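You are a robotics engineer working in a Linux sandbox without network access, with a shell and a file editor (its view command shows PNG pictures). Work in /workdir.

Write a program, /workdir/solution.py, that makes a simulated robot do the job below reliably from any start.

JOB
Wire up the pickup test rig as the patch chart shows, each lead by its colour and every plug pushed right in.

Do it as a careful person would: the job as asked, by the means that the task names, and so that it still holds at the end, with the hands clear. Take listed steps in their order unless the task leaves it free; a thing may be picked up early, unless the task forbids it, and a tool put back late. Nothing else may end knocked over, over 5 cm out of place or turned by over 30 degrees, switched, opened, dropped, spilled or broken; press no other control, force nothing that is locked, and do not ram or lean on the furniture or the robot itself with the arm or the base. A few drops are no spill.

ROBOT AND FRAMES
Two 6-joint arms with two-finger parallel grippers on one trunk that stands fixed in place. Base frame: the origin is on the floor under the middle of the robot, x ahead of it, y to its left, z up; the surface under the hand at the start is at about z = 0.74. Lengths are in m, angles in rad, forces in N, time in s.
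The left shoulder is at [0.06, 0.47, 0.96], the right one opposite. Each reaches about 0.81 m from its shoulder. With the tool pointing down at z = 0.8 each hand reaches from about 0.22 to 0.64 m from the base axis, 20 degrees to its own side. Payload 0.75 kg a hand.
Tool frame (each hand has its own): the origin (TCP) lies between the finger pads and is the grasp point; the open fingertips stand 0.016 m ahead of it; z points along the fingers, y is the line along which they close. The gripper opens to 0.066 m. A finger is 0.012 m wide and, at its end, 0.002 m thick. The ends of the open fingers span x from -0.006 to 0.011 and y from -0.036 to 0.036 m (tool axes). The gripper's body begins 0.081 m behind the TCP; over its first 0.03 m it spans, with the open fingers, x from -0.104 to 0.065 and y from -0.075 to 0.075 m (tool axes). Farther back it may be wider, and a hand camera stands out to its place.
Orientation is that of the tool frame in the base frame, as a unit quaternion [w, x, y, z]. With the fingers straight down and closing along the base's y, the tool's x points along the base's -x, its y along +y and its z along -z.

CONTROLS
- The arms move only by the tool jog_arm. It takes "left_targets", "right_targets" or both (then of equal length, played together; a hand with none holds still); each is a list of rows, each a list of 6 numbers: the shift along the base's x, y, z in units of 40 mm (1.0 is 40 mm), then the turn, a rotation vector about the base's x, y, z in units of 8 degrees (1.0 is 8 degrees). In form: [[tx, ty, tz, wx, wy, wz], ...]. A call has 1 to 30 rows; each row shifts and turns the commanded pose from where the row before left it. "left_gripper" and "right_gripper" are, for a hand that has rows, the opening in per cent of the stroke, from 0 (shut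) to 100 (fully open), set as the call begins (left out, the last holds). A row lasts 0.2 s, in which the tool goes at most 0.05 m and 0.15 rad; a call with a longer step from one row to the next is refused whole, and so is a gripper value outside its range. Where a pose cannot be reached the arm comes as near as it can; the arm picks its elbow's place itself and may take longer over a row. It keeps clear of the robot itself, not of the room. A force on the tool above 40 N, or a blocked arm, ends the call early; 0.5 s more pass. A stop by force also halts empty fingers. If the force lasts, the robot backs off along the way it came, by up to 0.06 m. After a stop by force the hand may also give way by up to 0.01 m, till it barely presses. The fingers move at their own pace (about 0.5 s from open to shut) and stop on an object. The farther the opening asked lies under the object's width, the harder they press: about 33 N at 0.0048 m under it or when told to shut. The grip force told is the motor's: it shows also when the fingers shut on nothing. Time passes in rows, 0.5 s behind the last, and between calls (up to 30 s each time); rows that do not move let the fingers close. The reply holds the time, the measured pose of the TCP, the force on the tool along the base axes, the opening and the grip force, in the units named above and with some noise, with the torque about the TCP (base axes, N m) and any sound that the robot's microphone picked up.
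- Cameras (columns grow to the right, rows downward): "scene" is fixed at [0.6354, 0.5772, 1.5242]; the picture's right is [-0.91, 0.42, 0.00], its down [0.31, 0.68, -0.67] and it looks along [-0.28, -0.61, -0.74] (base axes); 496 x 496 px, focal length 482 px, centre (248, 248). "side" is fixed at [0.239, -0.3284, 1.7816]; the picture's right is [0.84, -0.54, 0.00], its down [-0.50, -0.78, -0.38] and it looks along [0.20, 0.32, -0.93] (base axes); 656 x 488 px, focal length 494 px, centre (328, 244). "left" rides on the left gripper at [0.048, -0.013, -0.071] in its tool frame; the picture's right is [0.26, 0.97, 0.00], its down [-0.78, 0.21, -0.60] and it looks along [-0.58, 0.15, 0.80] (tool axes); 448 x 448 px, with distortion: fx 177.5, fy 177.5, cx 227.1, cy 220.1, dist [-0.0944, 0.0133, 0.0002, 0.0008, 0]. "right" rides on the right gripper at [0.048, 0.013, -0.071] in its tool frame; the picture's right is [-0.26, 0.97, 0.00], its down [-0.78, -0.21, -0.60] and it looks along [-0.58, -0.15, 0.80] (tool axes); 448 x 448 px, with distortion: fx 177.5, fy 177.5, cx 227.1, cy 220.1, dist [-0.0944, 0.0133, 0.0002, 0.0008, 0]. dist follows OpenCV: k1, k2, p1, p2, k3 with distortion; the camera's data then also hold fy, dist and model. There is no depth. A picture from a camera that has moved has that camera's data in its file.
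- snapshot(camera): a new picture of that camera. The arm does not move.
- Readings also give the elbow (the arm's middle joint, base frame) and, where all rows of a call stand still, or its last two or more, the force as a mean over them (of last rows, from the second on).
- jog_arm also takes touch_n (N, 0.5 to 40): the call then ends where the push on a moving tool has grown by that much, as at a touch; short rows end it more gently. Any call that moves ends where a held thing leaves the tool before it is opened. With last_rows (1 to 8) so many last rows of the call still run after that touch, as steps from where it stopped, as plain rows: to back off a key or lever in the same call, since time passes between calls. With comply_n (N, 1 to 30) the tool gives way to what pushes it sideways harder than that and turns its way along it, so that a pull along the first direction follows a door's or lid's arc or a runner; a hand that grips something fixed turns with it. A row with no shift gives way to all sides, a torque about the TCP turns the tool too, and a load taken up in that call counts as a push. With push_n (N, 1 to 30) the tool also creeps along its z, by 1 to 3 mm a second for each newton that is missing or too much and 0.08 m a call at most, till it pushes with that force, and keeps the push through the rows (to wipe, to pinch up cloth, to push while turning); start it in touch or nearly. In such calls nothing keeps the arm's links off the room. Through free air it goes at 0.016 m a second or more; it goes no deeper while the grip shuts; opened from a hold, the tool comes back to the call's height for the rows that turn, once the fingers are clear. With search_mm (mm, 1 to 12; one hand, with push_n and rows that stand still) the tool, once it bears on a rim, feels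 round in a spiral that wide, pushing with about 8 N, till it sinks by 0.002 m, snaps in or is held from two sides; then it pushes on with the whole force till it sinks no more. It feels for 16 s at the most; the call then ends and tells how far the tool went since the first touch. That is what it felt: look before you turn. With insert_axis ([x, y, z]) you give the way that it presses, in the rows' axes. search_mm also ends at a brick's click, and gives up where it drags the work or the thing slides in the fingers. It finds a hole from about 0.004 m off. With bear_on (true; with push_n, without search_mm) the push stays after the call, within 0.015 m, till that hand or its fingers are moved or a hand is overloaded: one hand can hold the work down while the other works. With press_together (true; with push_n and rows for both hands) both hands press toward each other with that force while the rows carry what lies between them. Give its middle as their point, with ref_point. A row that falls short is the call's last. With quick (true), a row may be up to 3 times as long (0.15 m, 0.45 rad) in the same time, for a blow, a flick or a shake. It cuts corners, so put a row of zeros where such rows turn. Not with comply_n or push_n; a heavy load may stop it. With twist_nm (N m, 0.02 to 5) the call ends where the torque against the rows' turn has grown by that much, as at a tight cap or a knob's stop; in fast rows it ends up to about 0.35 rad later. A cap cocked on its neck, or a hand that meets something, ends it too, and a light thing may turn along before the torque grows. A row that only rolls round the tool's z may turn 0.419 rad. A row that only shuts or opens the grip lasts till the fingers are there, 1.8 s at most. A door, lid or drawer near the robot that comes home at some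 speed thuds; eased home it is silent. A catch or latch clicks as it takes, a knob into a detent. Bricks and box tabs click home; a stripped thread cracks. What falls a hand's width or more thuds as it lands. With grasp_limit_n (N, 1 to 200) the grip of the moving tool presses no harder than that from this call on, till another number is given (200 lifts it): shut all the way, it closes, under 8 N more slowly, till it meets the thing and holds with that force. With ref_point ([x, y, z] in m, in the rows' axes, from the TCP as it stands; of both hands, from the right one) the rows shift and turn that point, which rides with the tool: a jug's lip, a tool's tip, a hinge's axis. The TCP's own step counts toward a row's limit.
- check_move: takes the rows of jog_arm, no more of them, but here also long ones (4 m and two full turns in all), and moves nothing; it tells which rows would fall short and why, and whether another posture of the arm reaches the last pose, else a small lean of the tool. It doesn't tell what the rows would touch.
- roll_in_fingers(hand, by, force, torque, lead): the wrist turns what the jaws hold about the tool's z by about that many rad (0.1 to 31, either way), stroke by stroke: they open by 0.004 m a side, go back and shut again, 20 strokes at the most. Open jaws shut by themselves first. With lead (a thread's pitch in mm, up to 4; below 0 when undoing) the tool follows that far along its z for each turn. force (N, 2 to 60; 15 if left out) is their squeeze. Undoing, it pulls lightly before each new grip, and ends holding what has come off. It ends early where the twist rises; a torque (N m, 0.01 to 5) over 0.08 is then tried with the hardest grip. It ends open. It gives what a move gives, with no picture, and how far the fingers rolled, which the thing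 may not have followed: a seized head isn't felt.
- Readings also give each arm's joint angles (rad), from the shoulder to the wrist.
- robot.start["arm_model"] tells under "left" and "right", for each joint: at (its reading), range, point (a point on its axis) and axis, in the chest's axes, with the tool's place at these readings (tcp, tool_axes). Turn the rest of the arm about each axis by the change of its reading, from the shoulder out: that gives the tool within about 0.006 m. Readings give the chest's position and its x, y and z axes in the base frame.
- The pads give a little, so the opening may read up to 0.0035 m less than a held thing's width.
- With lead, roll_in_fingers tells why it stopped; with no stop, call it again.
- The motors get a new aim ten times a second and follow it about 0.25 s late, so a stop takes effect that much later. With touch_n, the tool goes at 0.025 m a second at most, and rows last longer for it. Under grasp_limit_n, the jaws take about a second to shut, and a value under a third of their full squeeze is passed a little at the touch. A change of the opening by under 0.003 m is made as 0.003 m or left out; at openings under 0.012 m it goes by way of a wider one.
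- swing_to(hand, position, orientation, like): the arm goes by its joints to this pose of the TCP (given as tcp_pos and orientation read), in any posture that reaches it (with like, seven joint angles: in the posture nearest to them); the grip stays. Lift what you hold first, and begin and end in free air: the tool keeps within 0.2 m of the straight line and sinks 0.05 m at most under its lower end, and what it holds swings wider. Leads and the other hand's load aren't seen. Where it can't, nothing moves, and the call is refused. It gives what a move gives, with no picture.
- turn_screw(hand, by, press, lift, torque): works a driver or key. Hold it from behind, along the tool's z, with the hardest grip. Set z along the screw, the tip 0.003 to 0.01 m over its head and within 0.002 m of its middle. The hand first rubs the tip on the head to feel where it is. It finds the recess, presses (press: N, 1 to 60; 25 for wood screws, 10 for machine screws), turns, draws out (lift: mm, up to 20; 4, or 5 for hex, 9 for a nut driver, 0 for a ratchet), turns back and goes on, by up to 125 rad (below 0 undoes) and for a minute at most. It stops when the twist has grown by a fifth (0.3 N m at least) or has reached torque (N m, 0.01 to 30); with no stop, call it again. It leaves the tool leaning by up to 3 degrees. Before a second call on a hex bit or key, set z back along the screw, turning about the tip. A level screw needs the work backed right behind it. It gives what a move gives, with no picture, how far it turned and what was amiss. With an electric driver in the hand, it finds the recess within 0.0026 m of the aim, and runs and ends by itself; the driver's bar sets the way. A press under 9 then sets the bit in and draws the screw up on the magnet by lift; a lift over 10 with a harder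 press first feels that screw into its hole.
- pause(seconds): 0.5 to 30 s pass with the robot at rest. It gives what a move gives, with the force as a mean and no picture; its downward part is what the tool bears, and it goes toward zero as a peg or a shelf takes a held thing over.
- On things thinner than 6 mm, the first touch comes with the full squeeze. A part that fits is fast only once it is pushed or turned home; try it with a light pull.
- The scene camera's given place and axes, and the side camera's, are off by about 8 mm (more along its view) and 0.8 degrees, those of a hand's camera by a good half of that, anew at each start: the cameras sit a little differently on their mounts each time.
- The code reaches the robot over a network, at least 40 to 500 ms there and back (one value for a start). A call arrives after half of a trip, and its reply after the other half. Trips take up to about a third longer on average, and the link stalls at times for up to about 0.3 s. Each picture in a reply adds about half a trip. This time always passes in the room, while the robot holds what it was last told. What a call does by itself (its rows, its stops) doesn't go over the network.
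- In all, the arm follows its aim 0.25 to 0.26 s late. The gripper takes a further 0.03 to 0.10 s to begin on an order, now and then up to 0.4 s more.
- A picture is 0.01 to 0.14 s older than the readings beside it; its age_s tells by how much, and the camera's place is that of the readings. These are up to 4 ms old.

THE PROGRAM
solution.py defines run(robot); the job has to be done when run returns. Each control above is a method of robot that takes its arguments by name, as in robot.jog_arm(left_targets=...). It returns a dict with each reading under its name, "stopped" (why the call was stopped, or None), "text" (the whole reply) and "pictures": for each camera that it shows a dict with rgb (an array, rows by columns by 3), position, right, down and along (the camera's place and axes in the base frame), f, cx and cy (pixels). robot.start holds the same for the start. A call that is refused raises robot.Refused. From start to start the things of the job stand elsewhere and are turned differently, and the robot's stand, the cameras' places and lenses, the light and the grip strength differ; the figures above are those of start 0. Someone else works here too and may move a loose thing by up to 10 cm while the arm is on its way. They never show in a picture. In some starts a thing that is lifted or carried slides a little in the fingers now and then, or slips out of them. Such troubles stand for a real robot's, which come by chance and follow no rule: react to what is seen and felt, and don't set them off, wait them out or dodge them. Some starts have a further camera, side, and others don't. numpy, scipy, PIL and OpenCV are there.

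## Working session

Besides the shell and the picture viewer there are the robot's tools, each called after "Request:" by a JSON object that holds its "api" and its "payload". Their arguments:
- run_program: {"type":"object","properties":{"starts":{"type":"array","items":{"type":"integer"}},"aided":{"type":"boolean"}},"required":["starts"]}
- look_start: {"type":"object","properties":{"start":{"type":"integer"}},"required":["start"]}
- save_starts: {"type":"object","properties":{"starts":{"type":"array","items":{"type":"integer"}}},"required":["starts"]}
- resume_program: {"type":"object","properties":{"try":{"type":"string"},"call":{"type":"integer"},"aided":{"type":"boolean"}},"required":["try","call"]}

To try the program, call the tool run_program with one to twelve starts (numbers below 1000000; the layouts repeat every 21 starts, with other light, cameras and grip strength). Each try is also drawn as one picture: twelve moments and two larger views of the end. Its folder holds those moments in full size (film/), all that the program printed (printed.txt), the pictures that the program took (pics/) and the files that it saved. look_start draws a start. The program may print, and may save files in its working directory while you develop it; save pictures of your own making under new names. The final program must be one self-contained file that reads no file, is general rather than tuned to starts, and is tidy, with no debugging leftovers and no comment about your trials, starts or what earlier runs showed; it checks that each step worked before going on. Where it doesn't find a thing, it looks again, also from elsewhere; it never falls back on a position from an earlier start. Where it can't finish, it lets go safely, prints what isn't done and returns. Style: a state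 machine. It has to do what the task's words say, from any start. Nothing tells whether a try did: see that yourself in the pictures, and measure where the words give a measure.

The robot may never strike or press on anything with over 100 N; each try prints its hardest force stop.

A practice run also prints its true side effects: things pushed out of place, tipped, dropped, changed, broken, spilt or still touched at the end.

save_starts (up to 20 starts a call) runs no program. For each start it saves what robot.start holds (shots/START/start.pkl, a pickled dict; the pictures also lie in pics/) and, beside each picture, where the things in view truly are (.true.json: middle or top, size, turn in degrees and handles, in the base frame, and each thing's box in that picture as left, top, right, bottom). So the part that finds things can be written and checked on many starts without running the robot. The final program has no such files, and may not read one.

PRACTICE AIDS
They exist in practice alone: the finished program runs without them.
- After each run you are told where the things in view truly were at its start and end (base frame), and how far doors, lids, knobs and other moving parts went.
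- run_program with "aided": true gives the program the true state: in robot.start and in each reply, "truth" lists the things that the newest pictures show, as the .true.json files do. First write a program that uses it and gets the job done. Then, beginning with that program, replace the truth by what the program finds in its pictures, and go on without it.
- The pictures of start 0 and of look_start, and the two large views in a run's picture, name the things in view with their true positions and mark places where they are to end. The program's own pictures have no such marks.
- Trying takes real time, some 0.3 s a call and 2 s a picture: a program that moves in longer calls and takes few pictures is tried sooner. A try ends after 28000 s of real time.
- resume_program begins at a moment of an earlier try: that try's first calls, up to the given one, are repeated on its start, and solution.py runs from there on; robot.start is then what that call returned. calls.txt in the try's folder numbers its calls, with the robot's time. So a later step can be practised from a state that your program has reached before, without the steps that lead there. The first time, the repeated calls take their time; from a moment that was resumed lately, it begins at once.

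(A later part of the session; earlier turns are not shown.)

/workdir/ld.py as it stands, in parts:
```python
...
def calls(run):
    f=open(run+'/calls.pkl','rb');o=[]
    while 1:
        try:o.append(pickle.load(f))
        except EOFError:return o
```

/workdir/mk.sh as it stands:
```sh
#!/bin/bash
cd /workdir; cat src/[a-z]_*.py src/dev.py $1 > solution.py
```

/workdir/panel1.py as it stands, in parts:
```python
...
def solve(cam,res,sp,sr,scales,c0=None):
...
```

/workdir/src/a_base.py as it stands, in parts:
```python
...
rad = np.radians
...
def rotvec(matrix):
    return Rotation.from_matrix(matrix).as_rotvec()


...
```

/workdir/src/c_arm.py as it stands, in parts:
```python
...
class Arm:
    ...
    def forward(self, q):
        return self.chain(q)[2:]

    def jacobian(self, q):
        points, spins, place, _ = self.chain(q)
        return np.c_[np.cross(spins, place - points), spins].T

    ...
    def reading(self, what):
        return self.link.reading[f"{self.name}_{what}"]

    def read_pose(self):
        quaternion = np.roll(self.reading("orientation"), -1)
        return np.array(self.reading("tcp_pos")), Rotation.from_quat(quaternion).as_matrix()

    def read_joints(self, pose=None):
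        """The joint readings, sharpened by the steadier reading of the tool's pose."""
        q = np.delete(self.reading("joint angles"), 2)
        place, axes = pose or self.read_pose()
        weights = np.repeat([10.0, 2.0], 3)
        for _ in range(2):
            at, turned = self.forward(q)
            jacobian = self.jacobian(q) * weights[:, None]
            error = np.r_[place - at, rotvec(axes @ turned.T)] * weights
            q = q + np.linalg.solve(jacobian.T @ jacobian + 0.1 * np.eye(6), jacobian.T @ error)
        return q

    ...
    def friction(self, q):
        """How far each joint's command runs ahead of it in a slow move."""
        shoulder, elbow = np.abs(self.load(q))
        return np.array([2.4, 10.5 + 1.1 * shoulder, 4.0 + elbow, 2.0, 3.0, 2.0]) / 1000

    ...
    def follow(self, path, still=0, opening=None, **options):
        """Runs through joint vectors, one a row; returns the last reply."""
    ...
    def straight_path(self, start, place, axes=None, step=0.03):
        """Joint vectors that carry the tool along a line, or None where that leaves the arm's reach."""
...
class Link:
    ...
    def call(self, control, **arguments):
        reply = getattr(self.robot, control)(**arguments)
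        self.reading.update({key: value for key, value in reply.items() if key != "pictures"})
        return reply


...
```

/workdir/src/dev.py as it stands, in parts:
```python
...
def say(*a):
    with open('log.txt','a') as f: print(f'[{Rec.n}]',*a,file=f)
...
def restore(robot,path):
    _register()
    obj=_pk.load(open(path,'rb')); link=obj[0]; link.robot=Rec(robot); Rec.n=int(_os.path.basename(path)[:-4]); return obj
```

```bash
cd /workdir && cat src/dev.py explib.py exp2.py ld.py tr.py mont.py zoom.py
```

```text
# ---- development harness
import pickle as _pk, os as _os, time as _tm
np.set_printoptions(precision=4,suppress=True,linewidth=200)
def say(*a):
    with open('log.txt','a') as f: print(f'[{Rec.n}]',*a,file=f)
class Rec:
    n=0
    def __init__(s,robot): s._r=robot; s.start=robot.start; s.Refused=robot.Refused
    def __getattr__(s,name):
        def f(**k):
            r=getattr(s._r,name)(**k); Rec.n+=1
            with open('calls.pkl','ab') as o: _pk.dump((Rec.n,name,k,{a:b for a,b in r.items() if a!='pictures'}),o)
            return r
        return f
def checkpoint(obj,link,tag=''):
    r=link.robot; link.robot=None
    _os.makedirs('ck',exist_ok=True); _pk.dump(obj,open(f'ck/{Rec.n}.pkl','wb')); link.robot=r; say('checkpoint',tag)
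def keep(cam,tag,**extra):
    _os.makedirs('views',exist_ok=True)
    _pk.dump(dict(picture=cam.picture,place=cam.place,axes=cam.axes,**extra),open(f'views/{Rec.n:04d}_{tag}.pkl','wb'))
    cv2.imwrite(f'views/{Rec.n:04d}_{tag}.png',cam.rgb[...,::-1])
import sys as _sys, types as _ty
_m=_ty.ModuleType('sol'); _sys.modules['sol']=_m
def _register():
    for k,v in list(globals().items()):
        if isinstance(v,type) and v.__module__==__name__: v.__module__='sol'; setattr(_m,k,v)
def restore(robot,path):
    _register()
    obj=_pk.load(open(path,'rb')); link=obj[0]; link.robot=Rec(robot); Rec.n=int(_os.path.basename(path)[:-4]); return obj
def calibrate(cal,arm):
    s=arm.side
    for x,y,z,yaw,tilt,roll in ((.43,-.1,.91,10,10,0),(-.07,-.05,.11,0,0,0),(-.08,.03,.09,0,35,0),(-.05,0,.09,75,35,0),(-.04,-.1,.09,-25,30,0),(-.05,-.08,.1,110,5,0),(-.05,-.1,.1,-70,0,0),(-.05,-.02,.08,40,15,0)):
        if cal.count(arm): p=cal.to_base(np.array([x,s*y+(0 if s>0 else .06),z]))
        else: p=np.array([.43,-.1 if s>0 else .03,.91])
        q=arm.inverse(p,leaning(s*rad(yaw),rad(tilt)))
        if arm.slack(q)<.05: say('skip',yaw);continue
        arm.follow(arm.joint_path(arm.joints,q),still=1)
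        t=_tm.time();ok=cal.add(arm,arm.look());say('cal',arm.name,ok,cal.rig,arm.offsets,arm.mount_error,round(_tm.time()-t,1))
def goto(arm,p,R,**k):
    q=arm.inverse(np.array(p),R);say('goto',q);arm.follow(arm.joint_path(arm.joints,q),**k);return q
def line(arm,p,R=None,step=.03,**k):
    P=arm.straight_path(arm.joints,np.array(p),R,step);r=arm.follow(P,**k);rep(arm,P[-1],r['stopped']);return P[-1]
def rep(arm,q,*a):
    p,R=arm.pose;p1,R1=arm.forward(q);say(arm.name,'at',p,'err',np.round((p-p1)*1e3,1),np.round(np.degrees(rotvec(R@R1.T)),1),arm.reading('force'),arm.reading('gripper_width'),*a)
def shot(link,c,tag=''): keep(Camera(link.call('snapshot',camera=c)['pictures'][c]),c+tag)
def calibrate(cal,arm):
    s=arm.side
    for x,y,z,yaw,tilt,roll in ((.43,-.1,.91,10,10,0),(-.07,-.05,.11,0,0,0),(-.08,.03,.09,0,35,0),(-.05,0,.09,75,35,0),(-.04,-.1,.09,-25,30,0),(-.05,-.08,.1,110,5,0),(-.05,-.1,.1,-70,0,0),(-.05,-.02,.08,40,15,0)):
        if cal.count(arm): p=cal.to_base(np.array([x,s*y+(0 if s>0 else .06),z]))
        else: p=np.array([.43,-.1 if s>0 else .03,.91])
        q=arm.inverse(p,leaning(s*rad(yaw),rad(tilt)))
        if arm.slack(q)<.05: say('skip',yaw);continue
        arm.follow(arm.joint_path(arm.joints,q),still=1)
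        t=_tm.time();ok=cal.add(arm,arm.look());say('cal',arm.name,ok,cal.rig,arm.offsets,arm.mount_error,round(_tm.time()-t,1))
def goto(arm,p,R,**k):
    q=arm.inverse(np.array(p),R);say('goto',q);arm.follow(arm.joint_path(arm.joints,q),**k);return q
def line(arm,p,R=None,step=.03,**k):
    P=arm.straight_path(arm.joints,np.array(p),R,step);r=arm.follow(P,**k);rep(arm,P[-1],r['stopped']);return P[-1]
def rep(arm,q,*a):
    p,R=arm.pose;p1,R1=arm.forward(q);say(arm.name,'at',p,'err',np.round((p-p1)*1e3,1),np.round(np.degrees(rotvec(R@R1.T)),1),arm.reading('force'),arm.reading('gripper_width'),*a)
def shot(link,c,tag=''): keep(Camera(link.call('snapshot',camera=c)['pictures'][c]),c+tag)
def run(robot):
    link,L,R,cal,T,t,s=restore(robot,'/workdir/runs/011_start0/ck/69.pkl')
    def j(row,n=1,z=0): link.call('jog_arm',right_targets=[list(row)]*n+[[0]*6]*z)
    j([0,0,.5,0,0,0],3)
    for k in range(3): j([0]*6)
    for k in range(16): j([0,0,-.05,0,0,0])
    for k in range(3): j([0]*6)
    for k in range(6): j([0,0,-.0125,0,0,0])
    for k in range(4): j([0,0,-.003,0,0,0],8)
    for k in range(8): j([.025,0,0,0,0,0])
    for k in range(8): j([0,0,0,.025,0,0])
import sys,types,pickle,glob,numpy as np,cv2
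src=''.join(open(f).read() for f in sorted(glob.glob('/workdir/src/[a-z]_*.py')))
S=types.ModuleType('sol');sys.modules['sol']=S;exec(compile(src,'sol','exec'),S.__dict__)
globals().update({k:v for k,v in S.__dict__.items() if not k.startswith('__')})
np.set_printoptions(precision=4,suppress=True,linewidth=200)
def view(f):
    d=pickle.load(open(f,'rb'));c=Camera(d['picture'],d['place'],d['axes']);c.extra=d;return c
def calls(run):
    f=open(run+'/calls.pkl','rb');o=[]
    while 1:
        try:o.append(pickle.load(f))
        except EOFError:return o
import json,glob,pickle,numpy as np
def truth(s):
    T={}
    for f in glob.glob(f'shots/{s}/pics/*.true.json'):
        for t in json.load(open(f))['things']:
            T[(t['name'],tuple(t.get('centre',t.get('top',[]))))]=t
    return list(T.values())
if __name__=='__main__':
    for s in range(23):
        d=pickle.load(open(f'shots/{s}/start.pkl','rb'))
        print(s,list(d['pictures']),d['left_tcp_pos'],d['right_tcp_pos'],d['chest position'],d['arm_model']['left']['point'][1])
        T=truth(s)
        print('   names',set(t['name'] for t in T if 'plug' not in t['name'] and 'lead' not in t['name']))
        for c in 'red blue yellow white green purple'.split():
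            print('   ',c,[(t['centre'],t['yaw'],t['tilt']) for t in T if t['name']==c+' plug'],[t['centre'] for t in T if t['name']==c+' patch lead'])
import sys, cv2, numpy as np
def mont(files, out, cols=2, scale=1.0, size=None):
    ims=[cv2.imread(f) if isinstance(f,str) else f for f in files]
    ims=[cv2.resize(i,None,fx=scale,fy=scale,interpolation=cv2.INTER_CUBIC if scale>1 else cv2.INTER_AREA) for i in ims]
    h=max(i.shape[0] for i in ims); w=max(i.shape[1] for i in ims)
    rows=(len(ims)+cols-1)//cols
    M=np.zeros((rows*h,cols*w,3),np.uint8)
    for k,i in enumerate(ims):
        M[(k//cols)*h:(k//cols)*h+i.shape[0],(k%cols)*w:(k%cols)*w+i.shape[1]]=i
        if isinstance(files[k],str):
            cv2.putText(M,'/'.join(files[k].split('/')[-3:]).replace('/pics','').replace('.png',''),((k%cols)*w+3,(k//cols)*h+12),0,0.42,(0,255,255),1)
    cv2.imwrite(out,M)
if __name__=='__main__':
    mont(sys.argv[4:],sys.argv[1],int(sys.argv[2]),float(sys.argv[3]))
import sys,cv2,numpy as np
ims=[]
for f in sys.argv[1:]:
    im=(255*(cv2.imread(f)[125:265,190:270]/255.)**.6).astype(np.uint8)
    im=cv2.resize(im,None,fx=4,fy=4,interpolation=cv2.INTER_CUBIC);cv2.putText(im,f.split('/')[-1][:-4],(3,14),0,.5,(0,255,255));ims.append(im)
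while len(ims)>6 and len(ims)%6: ims.append(0*ims[0])
cv2.imwrite('v/a.png',np.vstack([np.hstack(ims[i:i+6]) for i in range(0,len(ims),6)]))
```

```bash
cd /workdir && python3 mont.py v/a.png 2 1.5 start0/pics/000_scene.png start0/pics/000_side.png start0/pics/000_left.png start0/pics/000_right.png && ls runs/014_start0 runs/014_start0/views runs/014_start0/ck runs/016_start0; cat exp3.py; cat exp1.py
```

```text
runs/014_start0:
calls.pkl
calls.txt
ck
film
film.png
log.txt
pics
printed.txt
solution.py
views

runs/014_start0/ck:
106.pkl

runs/014_start0/views:
0076_a.pkl
0076_a.png
0078_o.pkl
0078_o.png
0085_a.pkl
0085_a.png
0087_o.pkl
0087_o.png
0096_a.pkl
0096_a.png
0098_o.pkl
0098_o.png
0106_in.pkl
0106_in.png

runs/016_start0:
calls.pkl
calls.txt
film
film.png
pics
printed.txt
solution.py
def calibrate(cal,arm):
    s=arm.side
    for x,y,z,yaw,tilt,roll in ((.43,-.1,.91,10,10,0),(-.07,-.05,.11,0,0,0),(-.08,.03,.09,0,35,0),(-.05,0,.09,75,35,0),(-.04,-.1,.09,-25,30,0),(-.05,-.08,.1,110,5,0),(-.05,-.1,.1,-70,0,0),(-.05,-.02,.08,40,15,0)):
        if cal.count(arm): p=cal.to_base(np.array([x,s*y+(0 if s>0 else .06),z]))
        else: p=np.array([.43,-.1 if s>0 else .03,.91])
        q=arm.inverse(p,leaning(s*rad(yaw),rad(tilt)))
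        if arm.slack(q)<.05: say('skip',yaw);continue
        arm.follow(arm.joint_path(arm.joints,q),still=1)
        t=_tm.time();ok=cal.add(arm,arm.look());say('cal',arm.name,ok,cal.rig,arm.offsets,arm.mount_error,round(_tm.time()-t,1))
def goto(arm,p,R,**k):
    q=arm.inverse(np.array(p),R);say('goto',q);arm.follow(arm.joint_path(arm.joints,q),**k);return q
def line(arm,p,R=None,step=.03,**k):
    P=arm.straight_path(arm.joints,np.array(p),R,step);r=arm.follow(P,**k);rep(arm,P[-1],r['stopped']);return P[-1]
def rep(arm,q,*a):
    p,R=arm.pose;p1,R1=arm.forward(q);say(arm.name,'at',p,'err',np.round((p-p1)*1e3,1),np.round(np.degrees(rotvec(R@R1.T)),1),arm.reading('force'),arm.reading('gripper_width'),*a)
def shot(link,c,tag=''): keep(Camera(link.call('snapshot',camera=c)['pictures'][c]),c+tag)
def run(robot):
    link,L,R,cal,T=restore(robot,'/workdir/runs/008_start0/ck/35.pkl')
    goto(L,[.25,.4,1.0],leaning(0,0))
    D=[]
    for p,yaw,tilt,roll in (([.30,-.15,.755],110,40,np.pi),([.30,-.2,.755],-10,40,np.pi),([.30,-.15,.755],50,10,0),([.30,-.15,.755],50,65,np.pi)):
        A=leaning(rad(yaw),rad(tilt))
        if roll and R.slack(R.inverse(np.array(p),A@rot_z(roll)))>.1:A=A@rot_z(roll)
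        p=np.array(p)
        goto(R,p+[0,0,.06],A,opening=0)
        q=line(R,p+[0,0,.008],A)
        R.follow(R.straight_path(R.joints,p-[0,0,.015],A,.002),touch_n=3)
        E=[];c=np.zeros(3)
        for d in [(0,0,0)]+[(0,0,-8)]*6+[(0,0,8)]*2+[(0,0,-8)]*2+[(0,0,48)]:
            r=link.call('jog_arm',right_targets=[[*np.array(d)/80,0,0,0]]*2+[[0]*6]*4);c=c+d
            E.append((c,R.read_joints(),r.get('right_mean force'),r['right_ft_torque']));say(c,R.joints,R.pose[0],E[-1][2:],r['stopped'])
        D.append(E)
        line(R,p+[0,0,.08],A)
    _pk.dump(D,open('D.pkl','wb'))
def calibrate(cal,arm):
    s=arm.side
    for x,y,z,yaw,tilt,roll in ((.43,-.1,.91,10,10,0),(-.07,-.05,.11,0,0,0),(-.08,.03,.09,0,35,0),(-.05,0,.09,75,35,0),(-.04,-.1,.09,-25,30,0),(-.05,-.08,.1,110,5,0),(-.05,-.1,.1,-70,0,0),(-.05,-.02,.08,40,15,0)):
        if cal.count(arm): p=cal.to_base(np.array([x,s*y+(0 if s>0 else .06),z]))
        else: p=np.array([.43,-.1 if s>0 else .03,.91])
        q=arm.inverse(p,leaning(s*rad(yaw),rad(tilt)))
        if arm.slack(q)<.05: say('skip',yaw);continue
        arm.follow(arm.joint_path(arm.joints,q),still=1)
        t=_tm.time();ok=cal.add(arm,arm.look());say('cal',arm.name,ok,cal.rig,arm.offsets,arm.mount_error,round(_tm.time()-t,1))
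def goto(arm,p,R,**k):
    q=arm.inverse(np.array(p),R);say('goto',q);arm.follow(arm.joint_path(arm.joints,q),**k);return q
def line(arm,p,R=None,step=.03,**k):
    P=arm.straight_path(arm.joints,np.array(p),R,step);r=arm.follow(P,**k);rep(arm,P[-1],r['stopped']);return P[-1]
def rep(arm,q,*a):
    p,R=arm.pose;p1,R1=arm.forward(q);say(arm.name,'at',p,'err',np.round((p-p1)*1e3,1),np.round(np.degrees(rotvec(R@R1.T)),1),arm.reading('force'),arm.reading('gripper_width'),*a)
def shot(link,c,tag=''): keep(Camera(link.call('snapshot',camera=c)['pictures'][c]),c+tag)
def run(robot):
    _register()
    link=Link(Rec(robot));L,R=Arm(link,'left'),Arm(link,'right');cal=Calibration([L,R],.74)
    T=robot.start['truth']
    goto(L,[.25,.4,1.0],leaning(0,0))
    calibrate(cal,R)
    goto(R,[.3,-.35,1.0],leaning(0,0))
    calibrate(cal,L)
    goto(L,[.3,.1,.95],leaning(rad(-60),rad(30)))
    checkpoint((link,L,R,cal,T),link)
    pl=[t for t in T if t['name']=='white plug'][0];d=heading(rad(pl['yaw']));c=np.array(pl['centre'])
    A=leaning(rad(pl['yaw']),rad(40))@rot_z(np.pi)
    G=np.array([-.001,0,.012])
    p=c+d*.000-A@G
    goto(R,p+[0,0,.1],A,opening=45);keep(R.look(),'far')
    q=line(R,p+[0,0,.025],A);R.settle(q);rep(R,q);keep(R.look(),'near')
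    q=line(R,p+[0,0,.002],A,step=.005);R.settle(q);rep(R,q);keep(R.look(),'down')
    r=R.follow(R.straight_path(R.joints,p-[0,0,.012],A,.002),touch_n=3);rep(R,q,r['stopped'],r['text'][:200]);keep(R.look(),'touch')
    say(R.grip(0));rep(R,q);keep(R.look(),'shut')
    checkpoint((link,L,R,cal,T),link)
    line(R,p+[0,0,.06],A);keep(R.look(),'lift');shot(link,'side');shot(link,'scene')
    line(R,p+[0,0,.16],A);shot(link,'side');shot(link,'scene');keep(L.look(),'L')
    goto(R,[.33,-.2,.95],leaning(rad(10),rad(50)));keep(R.look(),'up');shot(link,'side');shot(link,'scene');keep(L.look(),'L')
    line(R,[.33,-.1,1.05]);keep(L.look(),'L');shot(link,'scene')
    checkpoint((link,L,R,cal,T),link)
```

View /workdir/v/a.png

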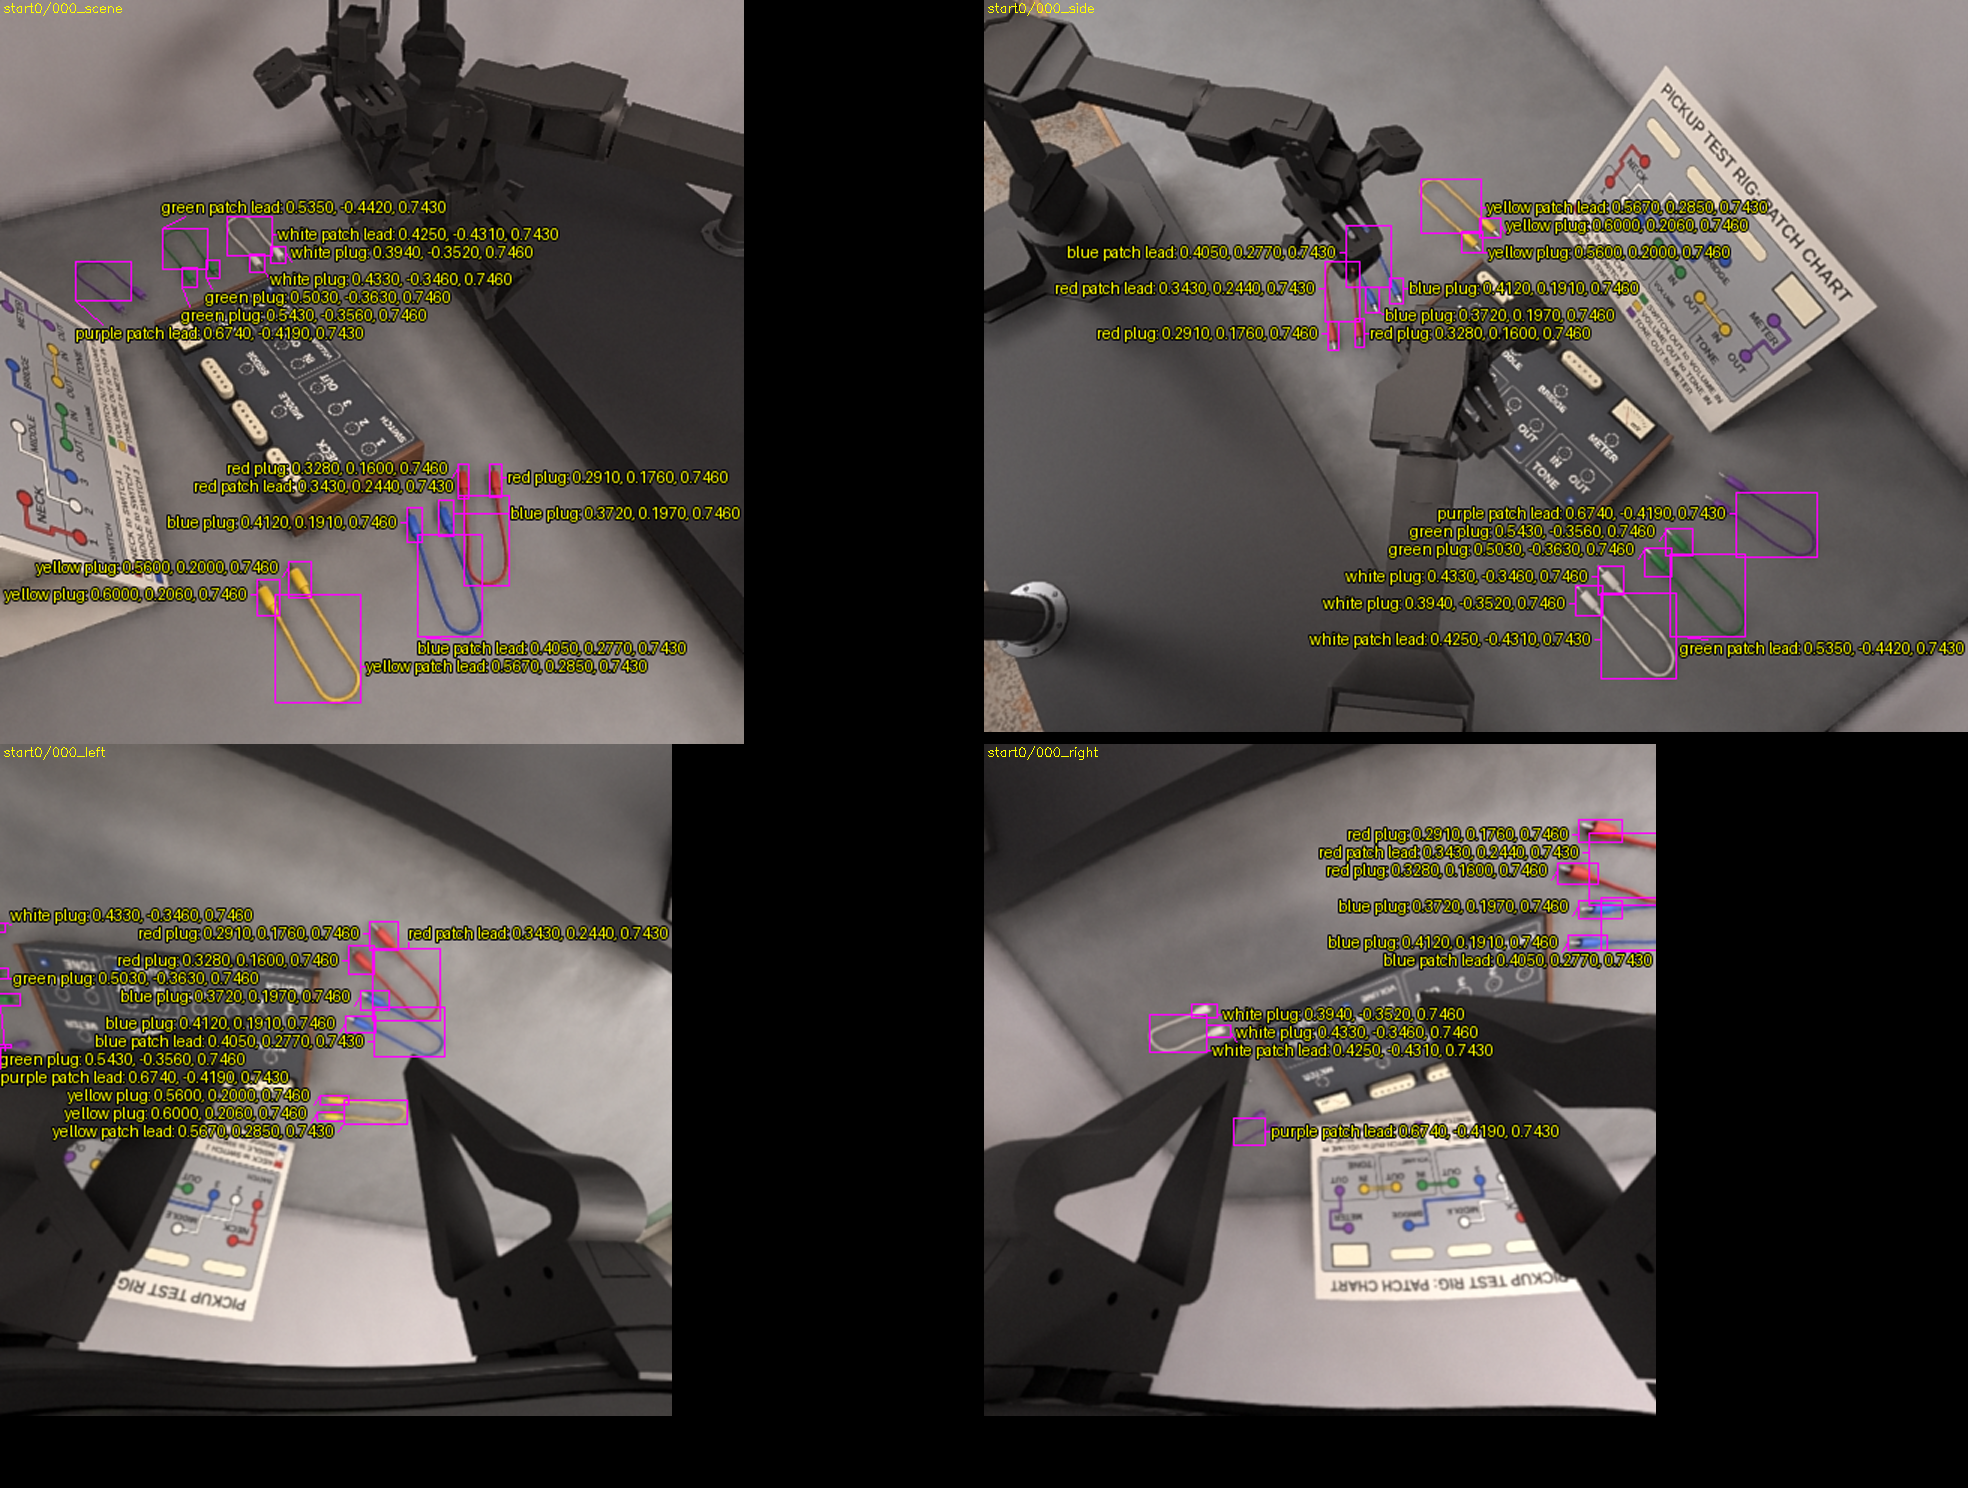

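```bash
cd /workdir && cat t3.py t4.py; cat runs/014_start0/solution.py | sed -n '/^def run/,$p'; cat runs/014_start0/log.txt | cut -c1-220
```

```text
from ld import *
link,L,R,cal,T,t,s=pickle.load(open('runs/011_start0/ck/69.pkl','rb'))
q0=R.read_joints();p,A=R.command(q0+R.offsets,R.lag);qc0=R.inverse(p,A,q0)
for n,name,k,r in calls('runs/016_start0')[:60]:
    if name!='jog_arm':continue
    link.reading.update(r)
    for w in k['right_targets']: p=p+np.array(w[:3])*.04;A=rot(np.array(w[3:])*rad(8))@A
    q=R.read_joints();qc=R.inverse(p,A,q)
    f=lambda v:' '.join('%6.1f'%x for x in v*1e3)
    print(n,len(k['right_targets']),'dc',f(qc-qc0),'| dq',f(q-q0),'| e',f(qc-q),r['right_force'],r['right_joint angles'][4:])
    q0,qc0=q,qc
print(R.friction(q),q)
from ld import *
import sys
link,L,R,cal,T,t,s=pickle.load(open('runs/011_start0/ck/69.pkl','rb'))
raw=lambda:np.delete(R.reading('joint angles'),2)
q0=raw();p,A=R.command(R.joints,R.lag);qc0=R.inverse(p,A,q0)
for n,name,k,r in calls(sys.argv[1]):
    if name!='jog_arm':continue
    link.reading.update(r)
    for w in k['right_targets']: p=p+np.array(w[:3])*.04;A=rot(np.array(w[3:])*rad(8))@A
    q=raw();qc=R.inverse(p,A,q)
    f=lambda v,m='%6.1f':' '.join(m%x for x in v*1e3)
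    a,b=R.forward(q);c,d=R.read_pose()
    print(n,len(k['right_targets']),'dc',f(qc-qc0,'%5.1f'),'| dq',f(q-q0,'%3.0f'),'| e',f(qc-q,'%3.0f'),'| pose-fk',f(c-a,'%4.1f'),f(rotvec(d@b.T),'%4.1f'))
    q0,qc0=q,qc
def run(robot):
    link,L,R,cal,T,t,s=restore(robot,'/workdir/runs/011_start0/ck/69.pkl')
    B=leaning(rad(30),rad(50))
    def state(*a):
        p,A=R.pose;say('tip',np.round((p+A@t-s)*1e3,2),'rot',np.round(np.degrees(rotvec(A@B.T)),2),link.reading.get('right_mean force'),*a)
    P=R.straight_path(R.joints,s+[0,0,-.002]-B@t,B,.001);R.follow(P,still=2);state()
    qc=P[-1];lag=R.lag.copy();cur=R.command(qc,lag);I=np.zeros(6)
    s0=s.copy()
    for k,F in enumerate((5,8,10,12,0,5,8,10,12,0,5,8,10,12,14,16,0,5,10,14,16,18,20)):
        p,A=R.pose;h=(p+A@t-s0)[2]
        q=R.inverse(s0+[0,0,h]-B@t,B,qc);pts,sp,_,_=R.chain(q)
        I+=.6*(q-R.joints)
        tau=np.cross(sp,s+[0,0,h]-pts)@[0,0,-F]
        new=R.command(q,lag+tau/K+I)
        row=list(np.r_[(new[0]-cur[0])/.04,rotvec(new[1]@cur[1].T)/rad(8)]/2);cur=new
        r=link.call('jog_arm',right_targets=[row]*2+[[0]*6]*3)
        state(F,np.round(I*1e3,1),r['stopped'],[l for l in r['text'].split('\n') if not l.startswith(('left','right','chest','clock'))])
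        if F==0:
            keep(R.look(),'a',pose=R.pose,t=t);tr(link)
            R.grip(28);state('open');keep(R.look(),'o',pose=R.pose,t=t);tr(link);R.grip(0);state('shut')
            p,A=R.pose;s0[:2]=(p+A@t)[:2]
        if r['stopped'] or h<-.0145:break
    keep(R.look(),'in',pose=R.pose,t=t);tr(link)
    checkpoint((link,L,R,cal,T,t,s),link)
[70] tip [-0.06  0.6  -1.15] rot [ 0.07 -0.44  0.24] [-3.2, -7.44, 4.07]
[71] tip [-0.03  0.34 -1.68] rot [ 0.23  0.36 -0.34] [0.63, -4.15, 5.54] 5 [ -0.9  -0.6  -1.8  14.9   0.2 -12.1] None []
[72] tip [-0.02  0.52 -3.65] rot [ 0.34  0.23 -0.44] [3.75, 3.14, 5.92] 8 [-0.7 -1.   0.5  6.3 -0.  -8.7] None []
[73] tip [-1.18  0.02 -7.11] rot [-0.17  0.34  0.24] [5.54, 4.54, 7.06] 10 [ -1.1  -1.9   2.6   2.8  -1.4 -11.6] None []
[74] tip [-0.69  0.17 -8.07] rot [ 0.47  0.05 -0.03] [1.5, 2.23, 12.87] 12 [-0.9 -0.4  2.2 -7.9  1.   0.1] None []
[75] tip [-0.29  0.22 -7.85] rot [-0.24 -0.61  0.48] [-5.63, -10.65, 6.44] 0 [ -0.9   0.9  -1.8   3.5   4.  -15.1] None []
[76] truth [([0.431, 0.055, 0.798], 3), ([0.363, 0.035, 0.757], 47)]
[77] tip [-0.88  0.7  -7.71] rot [-0.28 -0.32  0.38] [-4.83, -10.14, 4.18] open
[78] truth [([0.432, 0.055, 0.798], 2), ([0.363, 0.035, 0.757], 47)]
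[79] tip [-0.43  0.65 -7.38] rot [-0.31 -0.43  0.22] [-4.11, -9.06, 4.38] shut
[80] tip [-0.37  0.65 -7.61] rot [-0.38 -0.4   0.04] [-2.34, -5.91, 8.33] 5 [ -2.1   0.2  -2.2  10.1   1.6 -16.8] None []
[81] tip [-0.34  1.1  -8.3 ] rot [-0.01 -0.03 -0.12] [0.15, 1.47, 9.7] 8 [ -3.6  -1.   -0.8  12.1  -3.  -15.1] None []
[82] tip [-0.15  0.86 -9.06] rot [0.19 0.24 0.15] [0.5, 1.98, 11.23] 10 [ -4.2  -2.    1.3  10.1  -4.8 -13.9] None []
[83] tip [-0.35  0.61 -9.43] rot [0.22 0.38 0.04] [1.99, 0.64, 12.03] 12 [ -2.6  -1.5   0.9   8.4  -0.3 -12.6] None []
[84] tip [-0.11  0.5  -9.23] rot [-0.33 -0.3   0.21] [-3.54, -9.1, 4.84] 0 [-0.9 -0.5  0.4  3.2  4.  -9.3] None []
[85] truth [([0.432, 0.055, 0.796], 1), ([0.363, 0.035, 0.757], 47)]
[86] tip [-1.24  1.27 -8.74] rot [-0.15 -0.38 -0.11] [-3.11, -7.61, 3.81] open
[87] truth [([0.432, 0.055, 0.796], 1), ([0.363, 0.035, 0.757], 47)]
[88] tip [ 0.4   0.95 -8.07] rot [-0.28 -0.67  0.05] [-3.54, -6.52, 5.5] shut
[89] tip [ 0.34  1.08 -8.16] rot [-0.21 -0.07  0.03] [-2.32, -4.38, 9.37] 5 [ -3.2  -1.8  -0.1  15.8  -1.5 -17.9] None []
[90] tip [ 0.45  1.17 -8.37] rot [ 0.25  0.19 -0.24] [-0.54, 0.49, 10.74] 8 [ -3.7  -2.4   1.5  12.2  -3.3 -12.6] None []
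[91] tip [ 0.46  1.14 -8.48] rot [ 0.26  0.02 -0.12] [-1.19, 0.3, 12.59] 10 [ -3.5  -2.6   2.2  10.3  -3.  -14.7] None []
[92] tip [ 0.28  0.93 -8.63] rot [ 0.19  0.27 -0.12] [2.17, 1.28, 12.27] 12 [ -3.5  -2.6   1.5  15.   -2.4 -22. ] None []
[93] tip [ -0.44   0.37 -11.36] rot [ 0.33  0.48 -0.29] [5.75, 8.21, 9.67] 14 [ -2.9  -2.1   1.4  11.   -0.8 -21. ] None ['heard: snap']
[94] tip [ -0.43   0.41 -11.58] rot [0.25 0.26 0.03] [2.9, 5.55, 15.42] 16 [ -2.4  -0.1  -1.    6.4   1.3 -22.8] None []
[95] tip [ -0.07   0.27 -11.28] rot [-0.47 -0.35  0.26] [-7.43, -12.01, 6.83] 0 [ -1.7   2.2  -5.2   8.9   4.9 -28.1] None []
[96] truth [([0.432, 0.055, 0.793], 1), ([0.363, 0.035, 0.757], 47)]
[97] tip [  0.44   0.45 -10.86] rot [-0.82 -0.63  0.61] [-4.87, -9.56, 4.79] open
[98] truth [([0.432, 0.055, 0.793], 1), ([0.363, 0.035, 0.757], 47)]
[99] tip [  0.47   1.03 -10.62] rot [-0.85 -0.4   0.46] [-4.77, -11.1, 4.65] shut
[100] tip [  0.95   1.46 -10.98] rot [-0.31 -0.41 -0.05] [-4.68, -5.41, 10.38] 5 [ -2.9   1.1  -2.3   2.2   1.2 -11.4] None []
[101] tip [  0.7    1.51 -11.43] rot [ 0.16 -0.01 -0.17] [0.28, 2.48, 12.04] 10 [-4.4 -1.2  1.1  3.3 -4.1 -9.5] None []
[102] tip [  0.64   1.51 -11.45] rot [0.39 0.16 0.09] [2.63, 6.13, 14.17] 14 [ -4.7  -2.1   2.4   4.5  -5.  -12.8] None []
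[103] tip [  0.38   1.36 -11.61] rot [0.33 0.23 0.2 ] [5.32, 7.9, 14.04] 16 [ -3.5  -1.8   1.2   9.2  -0.5 -19.4] None []
[104] tip [  0.25   1.25 -11.62] rot [0.36 0.29 0.08] [7.34, 6.38, 14.74] 18 [ -2.   -0.7  -0.8  12.2   5.1 -23.4] None []
[105] tip [ -0.1    0.99 -11.57] rot [0.12 0.5  0.15] [8.93, 8.5, 15.68] 20 [ -0.8   0.4  -2.7  13.6  10.  -27.3] None []
[106] truth [([0.432, 0.055, 0.793], 1), ([0.363, 0.035, 0.757], 47)]
[106] checkpoint 
```

```bash
cd /workdir && python3 - <<'E'
from ld import *
C=calls('runs/016_start0')
print(C[0][3]['text'])
for n,name,k,r in C:
    print(n,np.array(k['right_targets']).sum(0)*[40,40,40,8,8,8],np.array(r['right_tcp_pos'])*1000,r['right_orientation'],np.delete(r['right_joint angles'],2),r['right_force'])
E
```

```text
clock: 131.1
left_tcp_pos: [0.3512, 0.2002, 0.9153]
left_orientation: [0.105, 0.841, -0.451, 0.28]
left_force: [2.7, -2.5, -1.6]
left_ft_torque: [0.03, 0.06, -0.07]
left_gripper_width: 0.066
left_grasp_force: 0.0
left_joint angles: [0.705, -0.045, 0.0, 2.272, 0.265, 0.319, 2.637]
left_elbow: [0.0948, 0.4399, 1.2618]
right_tcp_pos: [0.4097, 0.0479, 0.845]
right_orientation: [0.383, -0.244, 0.884, 0.116]
right_force: [-0.1, -1.6, -6.4]
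right_ft_torque: [0.14, 0.01, 0.19]
right_gripper_width: 0.0108
right_grasp_force: 33.2
right_joint angles: [1.096, 0.724, 0.0, 1.426, -1.026, 0.449, 1.384]
right_elbow: [0.1709, -0.2542, 1.1449]
right joints allow a turn about the tool's z of: [1.571, -4.363]
chest position: [-0.0, -0.0001, 0.9601]
chest axes: [[1.0, 0.0, 0.0], [0.0, 1.0, 0.0], [0.0, 0.0, 1.0]]
70 [ 0.  0. 60.  0.  0.  0.] [409.7  47.9 845. ] [0.383, -0.244, 0.884, 0.116] [ 1.096  0.724  1.426 -1.026  0.449  1.384] [-0.1, -1.6, -6.4]
71 [0 0 0 0 0 0] [409.7  47.9 845.7] [0.382, -0.243, 0.884, 0.116] [ 1.096  0.723  1.424 -1.019  0.45   1.381] [1.2, 0.0, -4.8]
72 [0 0 0 0 0 0] [409.9  47.9 846.4] [0.382, -0.243, 0.884, 0.117] [ 1.096  0.723  1.424 -1.019  0.45   1.381] [1.2, 0.4, -4.7]
73 [0 0 0 0 0 0] [409.9  48.4 847. ] [0.382, -0.243, 0.884, 0.117] [ 1.096  0.723  1.424 -1.019  0.45   1.381] [0.3, 1.1, -5.7]
74 [ 0.  0. -2.  0.  0.  0.] [410.3  48.5 847.7] [0.384, -0.242, 0.883, 0.117] [ 1.096  0.721  1.422 -1.023  0.452  1.384] [2.4, 2.6, -4.2]
75 [ 0.  0. -2.  0.  0.  0.] [411.   48.4 848.7] [0.385, -0.24, 0.883, 0.118] [ 1.096  0.721  1.422 -1.031  0.452  1.395] [1.8, 1.9, -3.3]
76 [ 0.  0. -2.  0.  0.  0.] [411.4  49.  849.6] [0.387, -0.239, 0.882, 0.119] [ 1.096  0.721  1.422 -1.042  0.45   1.403] [1.5, 3.5, -1.8]
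77 [ 0.  0. -2.  0.  0.  0.] [411.7  49.5 850.1] [0.389, -0.239, 0.882, 0.121] [ 1.096  0.721  1.422 -1.047  0.449  1.41 ] [0.8, 2.3, -1.4]
78 [ 0.  0. -2.  0.  0.  0.] [412.3  50.6 851.3] [0.392, -0.237, 0.881, 0.123] [ 1.096  0.721  1.422 -1.063  0.445  1.429] [2.5, 8.8, -1.0]
79 [ 0.  0. -2.  0.  0.  0.] [412.4  50.6 851.4] [0.391, -0.237, 0.88, 0.124] [ 1.096  0.719  1.422 -1.066  0.443  1.433] [1.0, 2.5, -1.0]
80 [ 0.  0. -2.  0.  0.  0.] [412.5  51.1 851.9] [0.393, -0.237, 0.879, 0.126] [ 1.096  0.719  1.422 -1.075  0.442  1.442] [0.7, 2.9, -0.4]
81 [ 0.  0. -2.  0.  0.  0.] [412.6  51.5 852.2] [0.394, -0.237, 0.879, 0.126] [ 1.096  0.721  1.424 -1.084  0.44   1.45 ] [-0.7, 0.5, 0.8]
82 [ 0.  0. -2.  0.  0.  0.] [413.1  52.3 852.8] [0.396, -0.235, 0.878, 0.129] [ 1.096  0.721  1.424 -1.096  0.436  1.464] [2.6, 5.9, 2.1]
83 [ 0.  0. -2.  0.  0.  0.] [413.1  52.2 852.6] [0.396, -0.235, 0.878, 0.129] [ 1.096  0.721  1.424 -1.098  0.435  1.466] [-0.6, 0.7, 3.0]
84 [ 0.  0. -2.  0.  0.  0.] [413.2  52.6 852.7] [0.398, -0.235, 0.877, 0.131] [ 1.096  0.721  1.426 -1.114  0.431  1.482] [2.1, 3.7, 2.9]
85 [ 0.  0. -2.  0.  0.  0.] [413.3  52.5 851.9] [0.398, -0.235, 0.877, 0.131] [ 1.096  0.723  1.428 -1.119  0.431  1.489] [-0.5, 0.9, 2.9]
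86 [ 0.  0. -2.  0.  0.  0.] [413.3  52.4 849.3] [0.398, -0.235, 0.877, 0.131] [ 1.096  0.728  1.428 -1.129  0.428  1.503] [0.2, 1.3, 3.2]
87 [ 0.  0. -2.  0.  0.  0.] [413.   51.9 845.1] [0.397, -0.235, 0.878, 0.129] [ 1.096  0.735  1.428 -1.133  0.428  1.504] [-2.4, -1.6, 3.4]
88 [ 0.  0. -2.  0.  0.  0.] [413.2  52.3 844.3] [0.397, -0.235, 0.878, 0.129] [ 1.096  0.737  1.428 -1.145  0.424  1.517] [-1.1, -0.7, 2.8]
89 [ 0.  0. -2.  0.  0.  0.] [413.4  52.7 843.8] [0.398, -0.234, 0.877, 0.131] [ 1.096  0.738  1.429 -1.155  0.422  1.531] [-0.2, 2.0, 3.5]
90 [0 0 0 0 0 0] [413.1  52.3 843.3] [0.398, -0.234, 0.878, 0.131] [ 1.096  0.738  1.429 -1.155  0.422  1.531] [0.1, 1.6, 3.4]
91 [0 0 0 0 0 0] [413.   52.1 842.9] [0.398, -0.235, 0.877, 0.131] [ 1.094  0.738  1.429 -1.155  0.422  1.531] [-0.3, 0.4, 2.7]
92 [0 0 0 0 0 0] [413.   52.2 842.3] [0.397, -0.235, 0.878, 0.131] [ 1.094  0.74   1.431 -1.155  0.422  1.531] [0.2, 1.6, 3.4]
93 [ 0.   0.  -0.5  0.   0.   0. ] [413.1  52.1 842.2] [0.398, -0.235, 0.877, 0.131] [ 1.094  0.74   1.431 -1.161  0.422  1.536] [0.5, 1.7, 3.4]
94 [ 0.   0.  -0.5  0.   0.   0. ] [413.   51.5 839.4] [0.397, -0.235, 0.878, 0.129] [ 1.094  0.744  1.431 -1.162  0.421  1.536] [-3.7, -3.6, 3.2]
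95 [ 0.   0.  -0.5  0.   0.   0. ] [412.9  51.3 837.9] [0.396, -0.236, 0.878, 0.128] [ 1.094  0.747  1.431 -1.162  0.421  1.536] [-2.3, -3.8, 4.5]
96 [ 0.   0.  -0.5  0.   0.   0. ] [413.   51.3 837.8] [0.396, -0.236, 0.878, 0.128] [ 1.094  0.747  1.431 -1.162  0.421  1.536] [-3.8, -4.2, 4.1]
97 [ 0.   0.  -0.5  0.   0.   0. ] [413.3  51.6 838. ] [0.397, -0.235, 0.878, 0.129] [ 1.094  0.747  1.431 -1.169  0.421  1.543] [-0.8, -0.1, 1.2]
98 [ 0.   0.  -0.5  0.   0.   0. ] [413.3  51.7 837.9] [0.397, -0.235, 0.878, 0.129] [ 1.094  0.749  1.431 -1.173  0.419  1.546] [-0.9, -0.7, 3.2]
99 [ 0.    0.   -0.96  0.    0.    0.  ] [413.3  51.6 837.3] [0.397, -0.235, 0.878, 0.129] [ 1.094  0.749  1.431 -1.173  0.419  1.546] [-1.4, -1.1, 1.2]
100 [ 0.    0.   -0.96  0.    0.    0.  ] [413.4  51.6 837. ] [0.397, -0.234, 0.878, 0.13] [ 1.094  0.749  1.431 -1.178  0.419  1.555] [-1.0, -0.6, 2.9]
101 [ 0.    0.   -0.96  0.    0.    0.  ] [413.4  51.6 835.8] [0.397, -0.234, 0.878, 0.13] [ 1.094  0.75   1.433 -1.183  0.417  1.56 ] [-1.4, -2.2, 2.7]
102 [ 0.    0.   -0.96  0.    0.    0.  ] [413.1  51.5 835.4] [0.397, -0.234, 0.878, 0.13] [ 1.094  0.752  1.433 -1.183  0.417  1.56 ] [-1.2, -1.3, 2.3]
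103 [1. 0. 0. 0. 0. 0.] [413.1  51.5 835.2] [0.396, -0.234, 0.878, 0.13] [ 1.094  0.752  1.433 -1.183  0.417  1.56 ] [-1.6, -1.1, 2.5]
104 [1. 0. 0. 0. 0. 0.] [413.1  51.1 833.6] [0.396, -0.235, 0.878, 0.129] [ 1.094  0.756  1.433 -1.183  0.417  1.56 ] [-3.7, -6.1, 3.0]
105 [1. 0. 0. 0. 0. 0.] [413.6  50.6 832.8] [0.395, -0.237, 0.878, 0.127] [ 1.093  0.756  1.433 -1.18   0.415  1.552] [-5.6, -8.9, 3.9]
106 [1. 0. 0. 0. 0. 0.] [414.4  50.1 832.5] [0.395, -0.238, 0.878, 0.127] [ 1.091  0.757  1.429 -1.171  0.415  1.541] [-6.1, -9.5, 2.8]
107 [1. 0. 0. 0. 0. 0.] [415.2  50.4 832.2] [0.395, -0.237, 0.879, 0.127] [ 1.089  0.759  1.428 -1.171  0.415  1.539] [-5.6, -10.0, 3.6]
108 [1. 0. 0. 0. 0. 0.] [416.2  50.  832.3] [0.395, -0.237, 0.879, 0.127] [ 1.087  0.759  1.428 -1.168  0.414  1.536] [-6.1, -9.9, 3.3]
109 [1. 0. 0. 0. 0. 0.] [417.3  50.6 832.4] [0.395, -0.237, 0.879, 0.127] [ 1.086  0.763  1.421 -1.159  0.414  1.527] [-6.4, -10.5, 4.5]
110 [1. 0. 0. 0. 0. 0.] [417.6  50.4 831.3] [0.394, -0.237, 0.879, 0.127] [ 1.086  0.764  1.419 -1.159  0.414  1.527] [-5.3, -10.4, 3.9]
111 [0.  0.  0.  0.2 0.  0. ] [418.8  50.6 831.7] [0.394, -0.237, 0.879, 0.128] [ 1.084  0.764  1.417 -1.161  0.41   1.527] [-2.3, -4.3, 2.9]
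112 [0.  0.  0.  0.2 0.  0. ] [419.2  50.5 832.1] [0.396, -0.235, 0.878, 0.129] [ 1.082  0.766  1.417 -1.168  0.41   1.538] [-1.7, -3.3, 3.3]
113 [0.  0.  0.  0.2 0.  0. ] [419.3  50.6 832.1] [0.396, -0.235, 0.878, 0.129] [ 1.082  0.766  1.417 -1.168  0.41   1.538] [-2.4, -3.3, 3.1]
114 [0.  0.  0.  0.2 0.  0. ] [420.   52.7 833.4] [0.398, -0.233, 0.877, 0.135] [ 1.082  0.766  1.417 -1.194  0.401  1.567] [1.1, 3.2, 1.7]
115 [0.  0.  0.  0.2 0.  0. ] [420.2  53.  833.4] [0.399, -0.235, 0.876, 0.136] [ 1.082  0.766  1.417 -1.199  0.396  1.569] [1.3, 3.0, 1.2]
116 [0.  0.  0.  0.2 0.  0. ] [420.1  52.8 833. ] [0.399, -0.235, 0.876, 0.136] [ 1.08   0.766  1.417 -1.199  0.396  1.569] [0.2, 1.7, 1.3]
117 [0.  0.  0.  0.2 0.  0. ] [420.2  52.6 832.8] [0.402, -0.231, 0.875, 0.139] [ 1.08   0.766  1.424 -1.236  0.393  1.613] [2.1, 3.7, 1.3]
118 [0.  0.  0.  0.2 0.  0. ] [420.1  52.5 832.4] [0.401, -0.232, 0.875, 0.139] [ 1.08   0.766  1.426 -1.236  0.393  1.613] [1.1, 3.2, 0.4]
```

```bash
cd /workdir && python3 - <<'E'
import re
s=open('src/c_arm.py').read()
s=s.replace("weights = np.repeat([10.0, 2.0], 3)","weights = np.repeat([5.0, 0.3], 3)")
s=s.replace("""            q = q + np.linalg.solve(jacobian.T @ jacobian + 0.1 * np.eye(6), jacobian.T @ error)
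        return q""","""            q = q + np.linalg.solve(jacobian.T @ jacobian + np.eye(6), jacobian.T @ error + raw - q)
        return q""")
s=s.replace("""        q = np.delete(self.reading("joint angles"), 2)
""","""        q = raw = np.delete(self.reading("joint angles"), 2)
""")
open('src/c_arm.py','w').write(s)
E
cat > exp4.py <<'E'
def run(robot):
    link,L,R,cal,T,t,s=restore(robot,'/workdir/runs/011_start0/ck/69.pkl')
    p,A=R.pose
    R.follow(R.straight_path(R.joints,p+[0,0,.03],A,.01),still=2)
    qc=R.read_joints()+R.lag
    def send(qs):
        nonlocal qc
        rows=[]
        for q in qs:
            p0,r0=R.forward(qc);p1,r1=R.forward(q);qc=q
            rows.append(list(np.r_[(p1-p0)/.04,rotvec(r1@r0.T)/rad(8)]))
        return link.call('jog_arm',right_targets=rows)
    f=lambda v,m='%5.1f':' '.join(m%x for x in np.array(v)*1e3)
    c=R.read_joints();send([c,c,c]);say('centre',f(R.read_joints()-c),R.reading('mean force'),R.friction(c))
    for j,amps in ((0,[1,2,3,4,5,6,6,6]),(1,[14,16,18,20,22,24,24,24]),(2,[5,7,9,11,13,15,15,15]),(4,[2,4,6,8,10,12,12])):
        for sg in (1,-1):
            for a in amps:
                q0=R.read_joints();p0=R.read_pose()[0]
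                e=np.zeros(6);e[j]=sg*a/1e3
                send([c+e,c+e,c+e,c,c,c])
                q=R.read_joints();say(j,sg*a,'q-c',f(q-c),'| dp',f(R.read_pose()[0]-p0),'| edge',f([(c+e-q)[j]]),R.reading('mean force'))
E
./mk.sh exp4.py
```

```text
(no output)
```

Request:
{"api": "resume_program", "payload": {"try": "runs/011_start0", "call": 69}}

```text
start 0: the program ran to its end; ended at 257 s after 64 calls; force stops 0; side effects: white patch a is still touched; picture: runs/017_start0/film.png
truly, at the start (base frame, m): red patch lead middle [0.343, 0.244, 0.743]; red plug middle [0.291, 0.176, 0.746], turned 67.0 degrees; red plug middle [0.328, 0.16, 0.746], turned 66.0 degrees; white patch lead middle [0.425, -0.431, 0.743]; white plug middle [0.394, -0.352, 0.746], turned 98.0 degrees; white plug middle [0.433, -0.346, 0.746], turned 98.0 degrees; blue patch lead middle [0.405, 0.277, 0.743]; blue plug middle [0.372, 0.197, 0.746], turned 82.0 degrees; blue plug middle [0.412, 0.191, 0.746], turned 81.0 degrees; green patch lead middle [0.535, -0.442, 0.743]; green plug middle [0.503, -0.363, 0.746], turned 98.0 degrees; green plug middle [0.543, -0.356, 0.746], turned 99.0 degrees; yellow patch lead middle [0.567, 0.285, 0.743]; yellow plug middle [0.56, 0.2, 0.746], turned 99.0 degrees; yellow plug middle [0.6, 0.206, 0.746], turned 98.0 degrees; purple patch lead middle [0.674, -0.419, 0.743]
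truly, at the end (base frame, m): red patch lead middle [0.343, 0.244, 0.743]; red plug middle [0.291, 0.176, 0.746], turned 67.0 degrees; red plug middle [0.328, 0.16, 0.746], turned 66.0 degrees; white patch lead middle [0.4, 0.096, 0.844]; white plug middle [0.431, 0.056, 0.842], turned -150.0 degrees; white plug middle [0.363, 0.035, 0.757], turned -174.0 degrees; blue patch lead middle [0.405, 0.277, 0.743]; blue plug middle [0.372, 0.197, 0.746], turned 82.0 degrees; blue plug middle [0.412, 0.191, 0.746], turned 81.0 degrees; green patch lead middle [0.535, -0.442, 0.743]; green plug middle [0.503, -0.363, 0.746], turned 98.0 degrees; green plug middle [0.543, -0.356, 0.746], turned 99.0 degrees; yellow patch lead middle [0.567, 0.285, 0.743]; yellow plug middle [0.56, 0.2, 0.746], turned 99.0 degrees; yellow plug middle [0.6, 0.206, 0.746], turned 98.0 degrees; purple patch lead middle [0.674, -0.419, 0.743]
```

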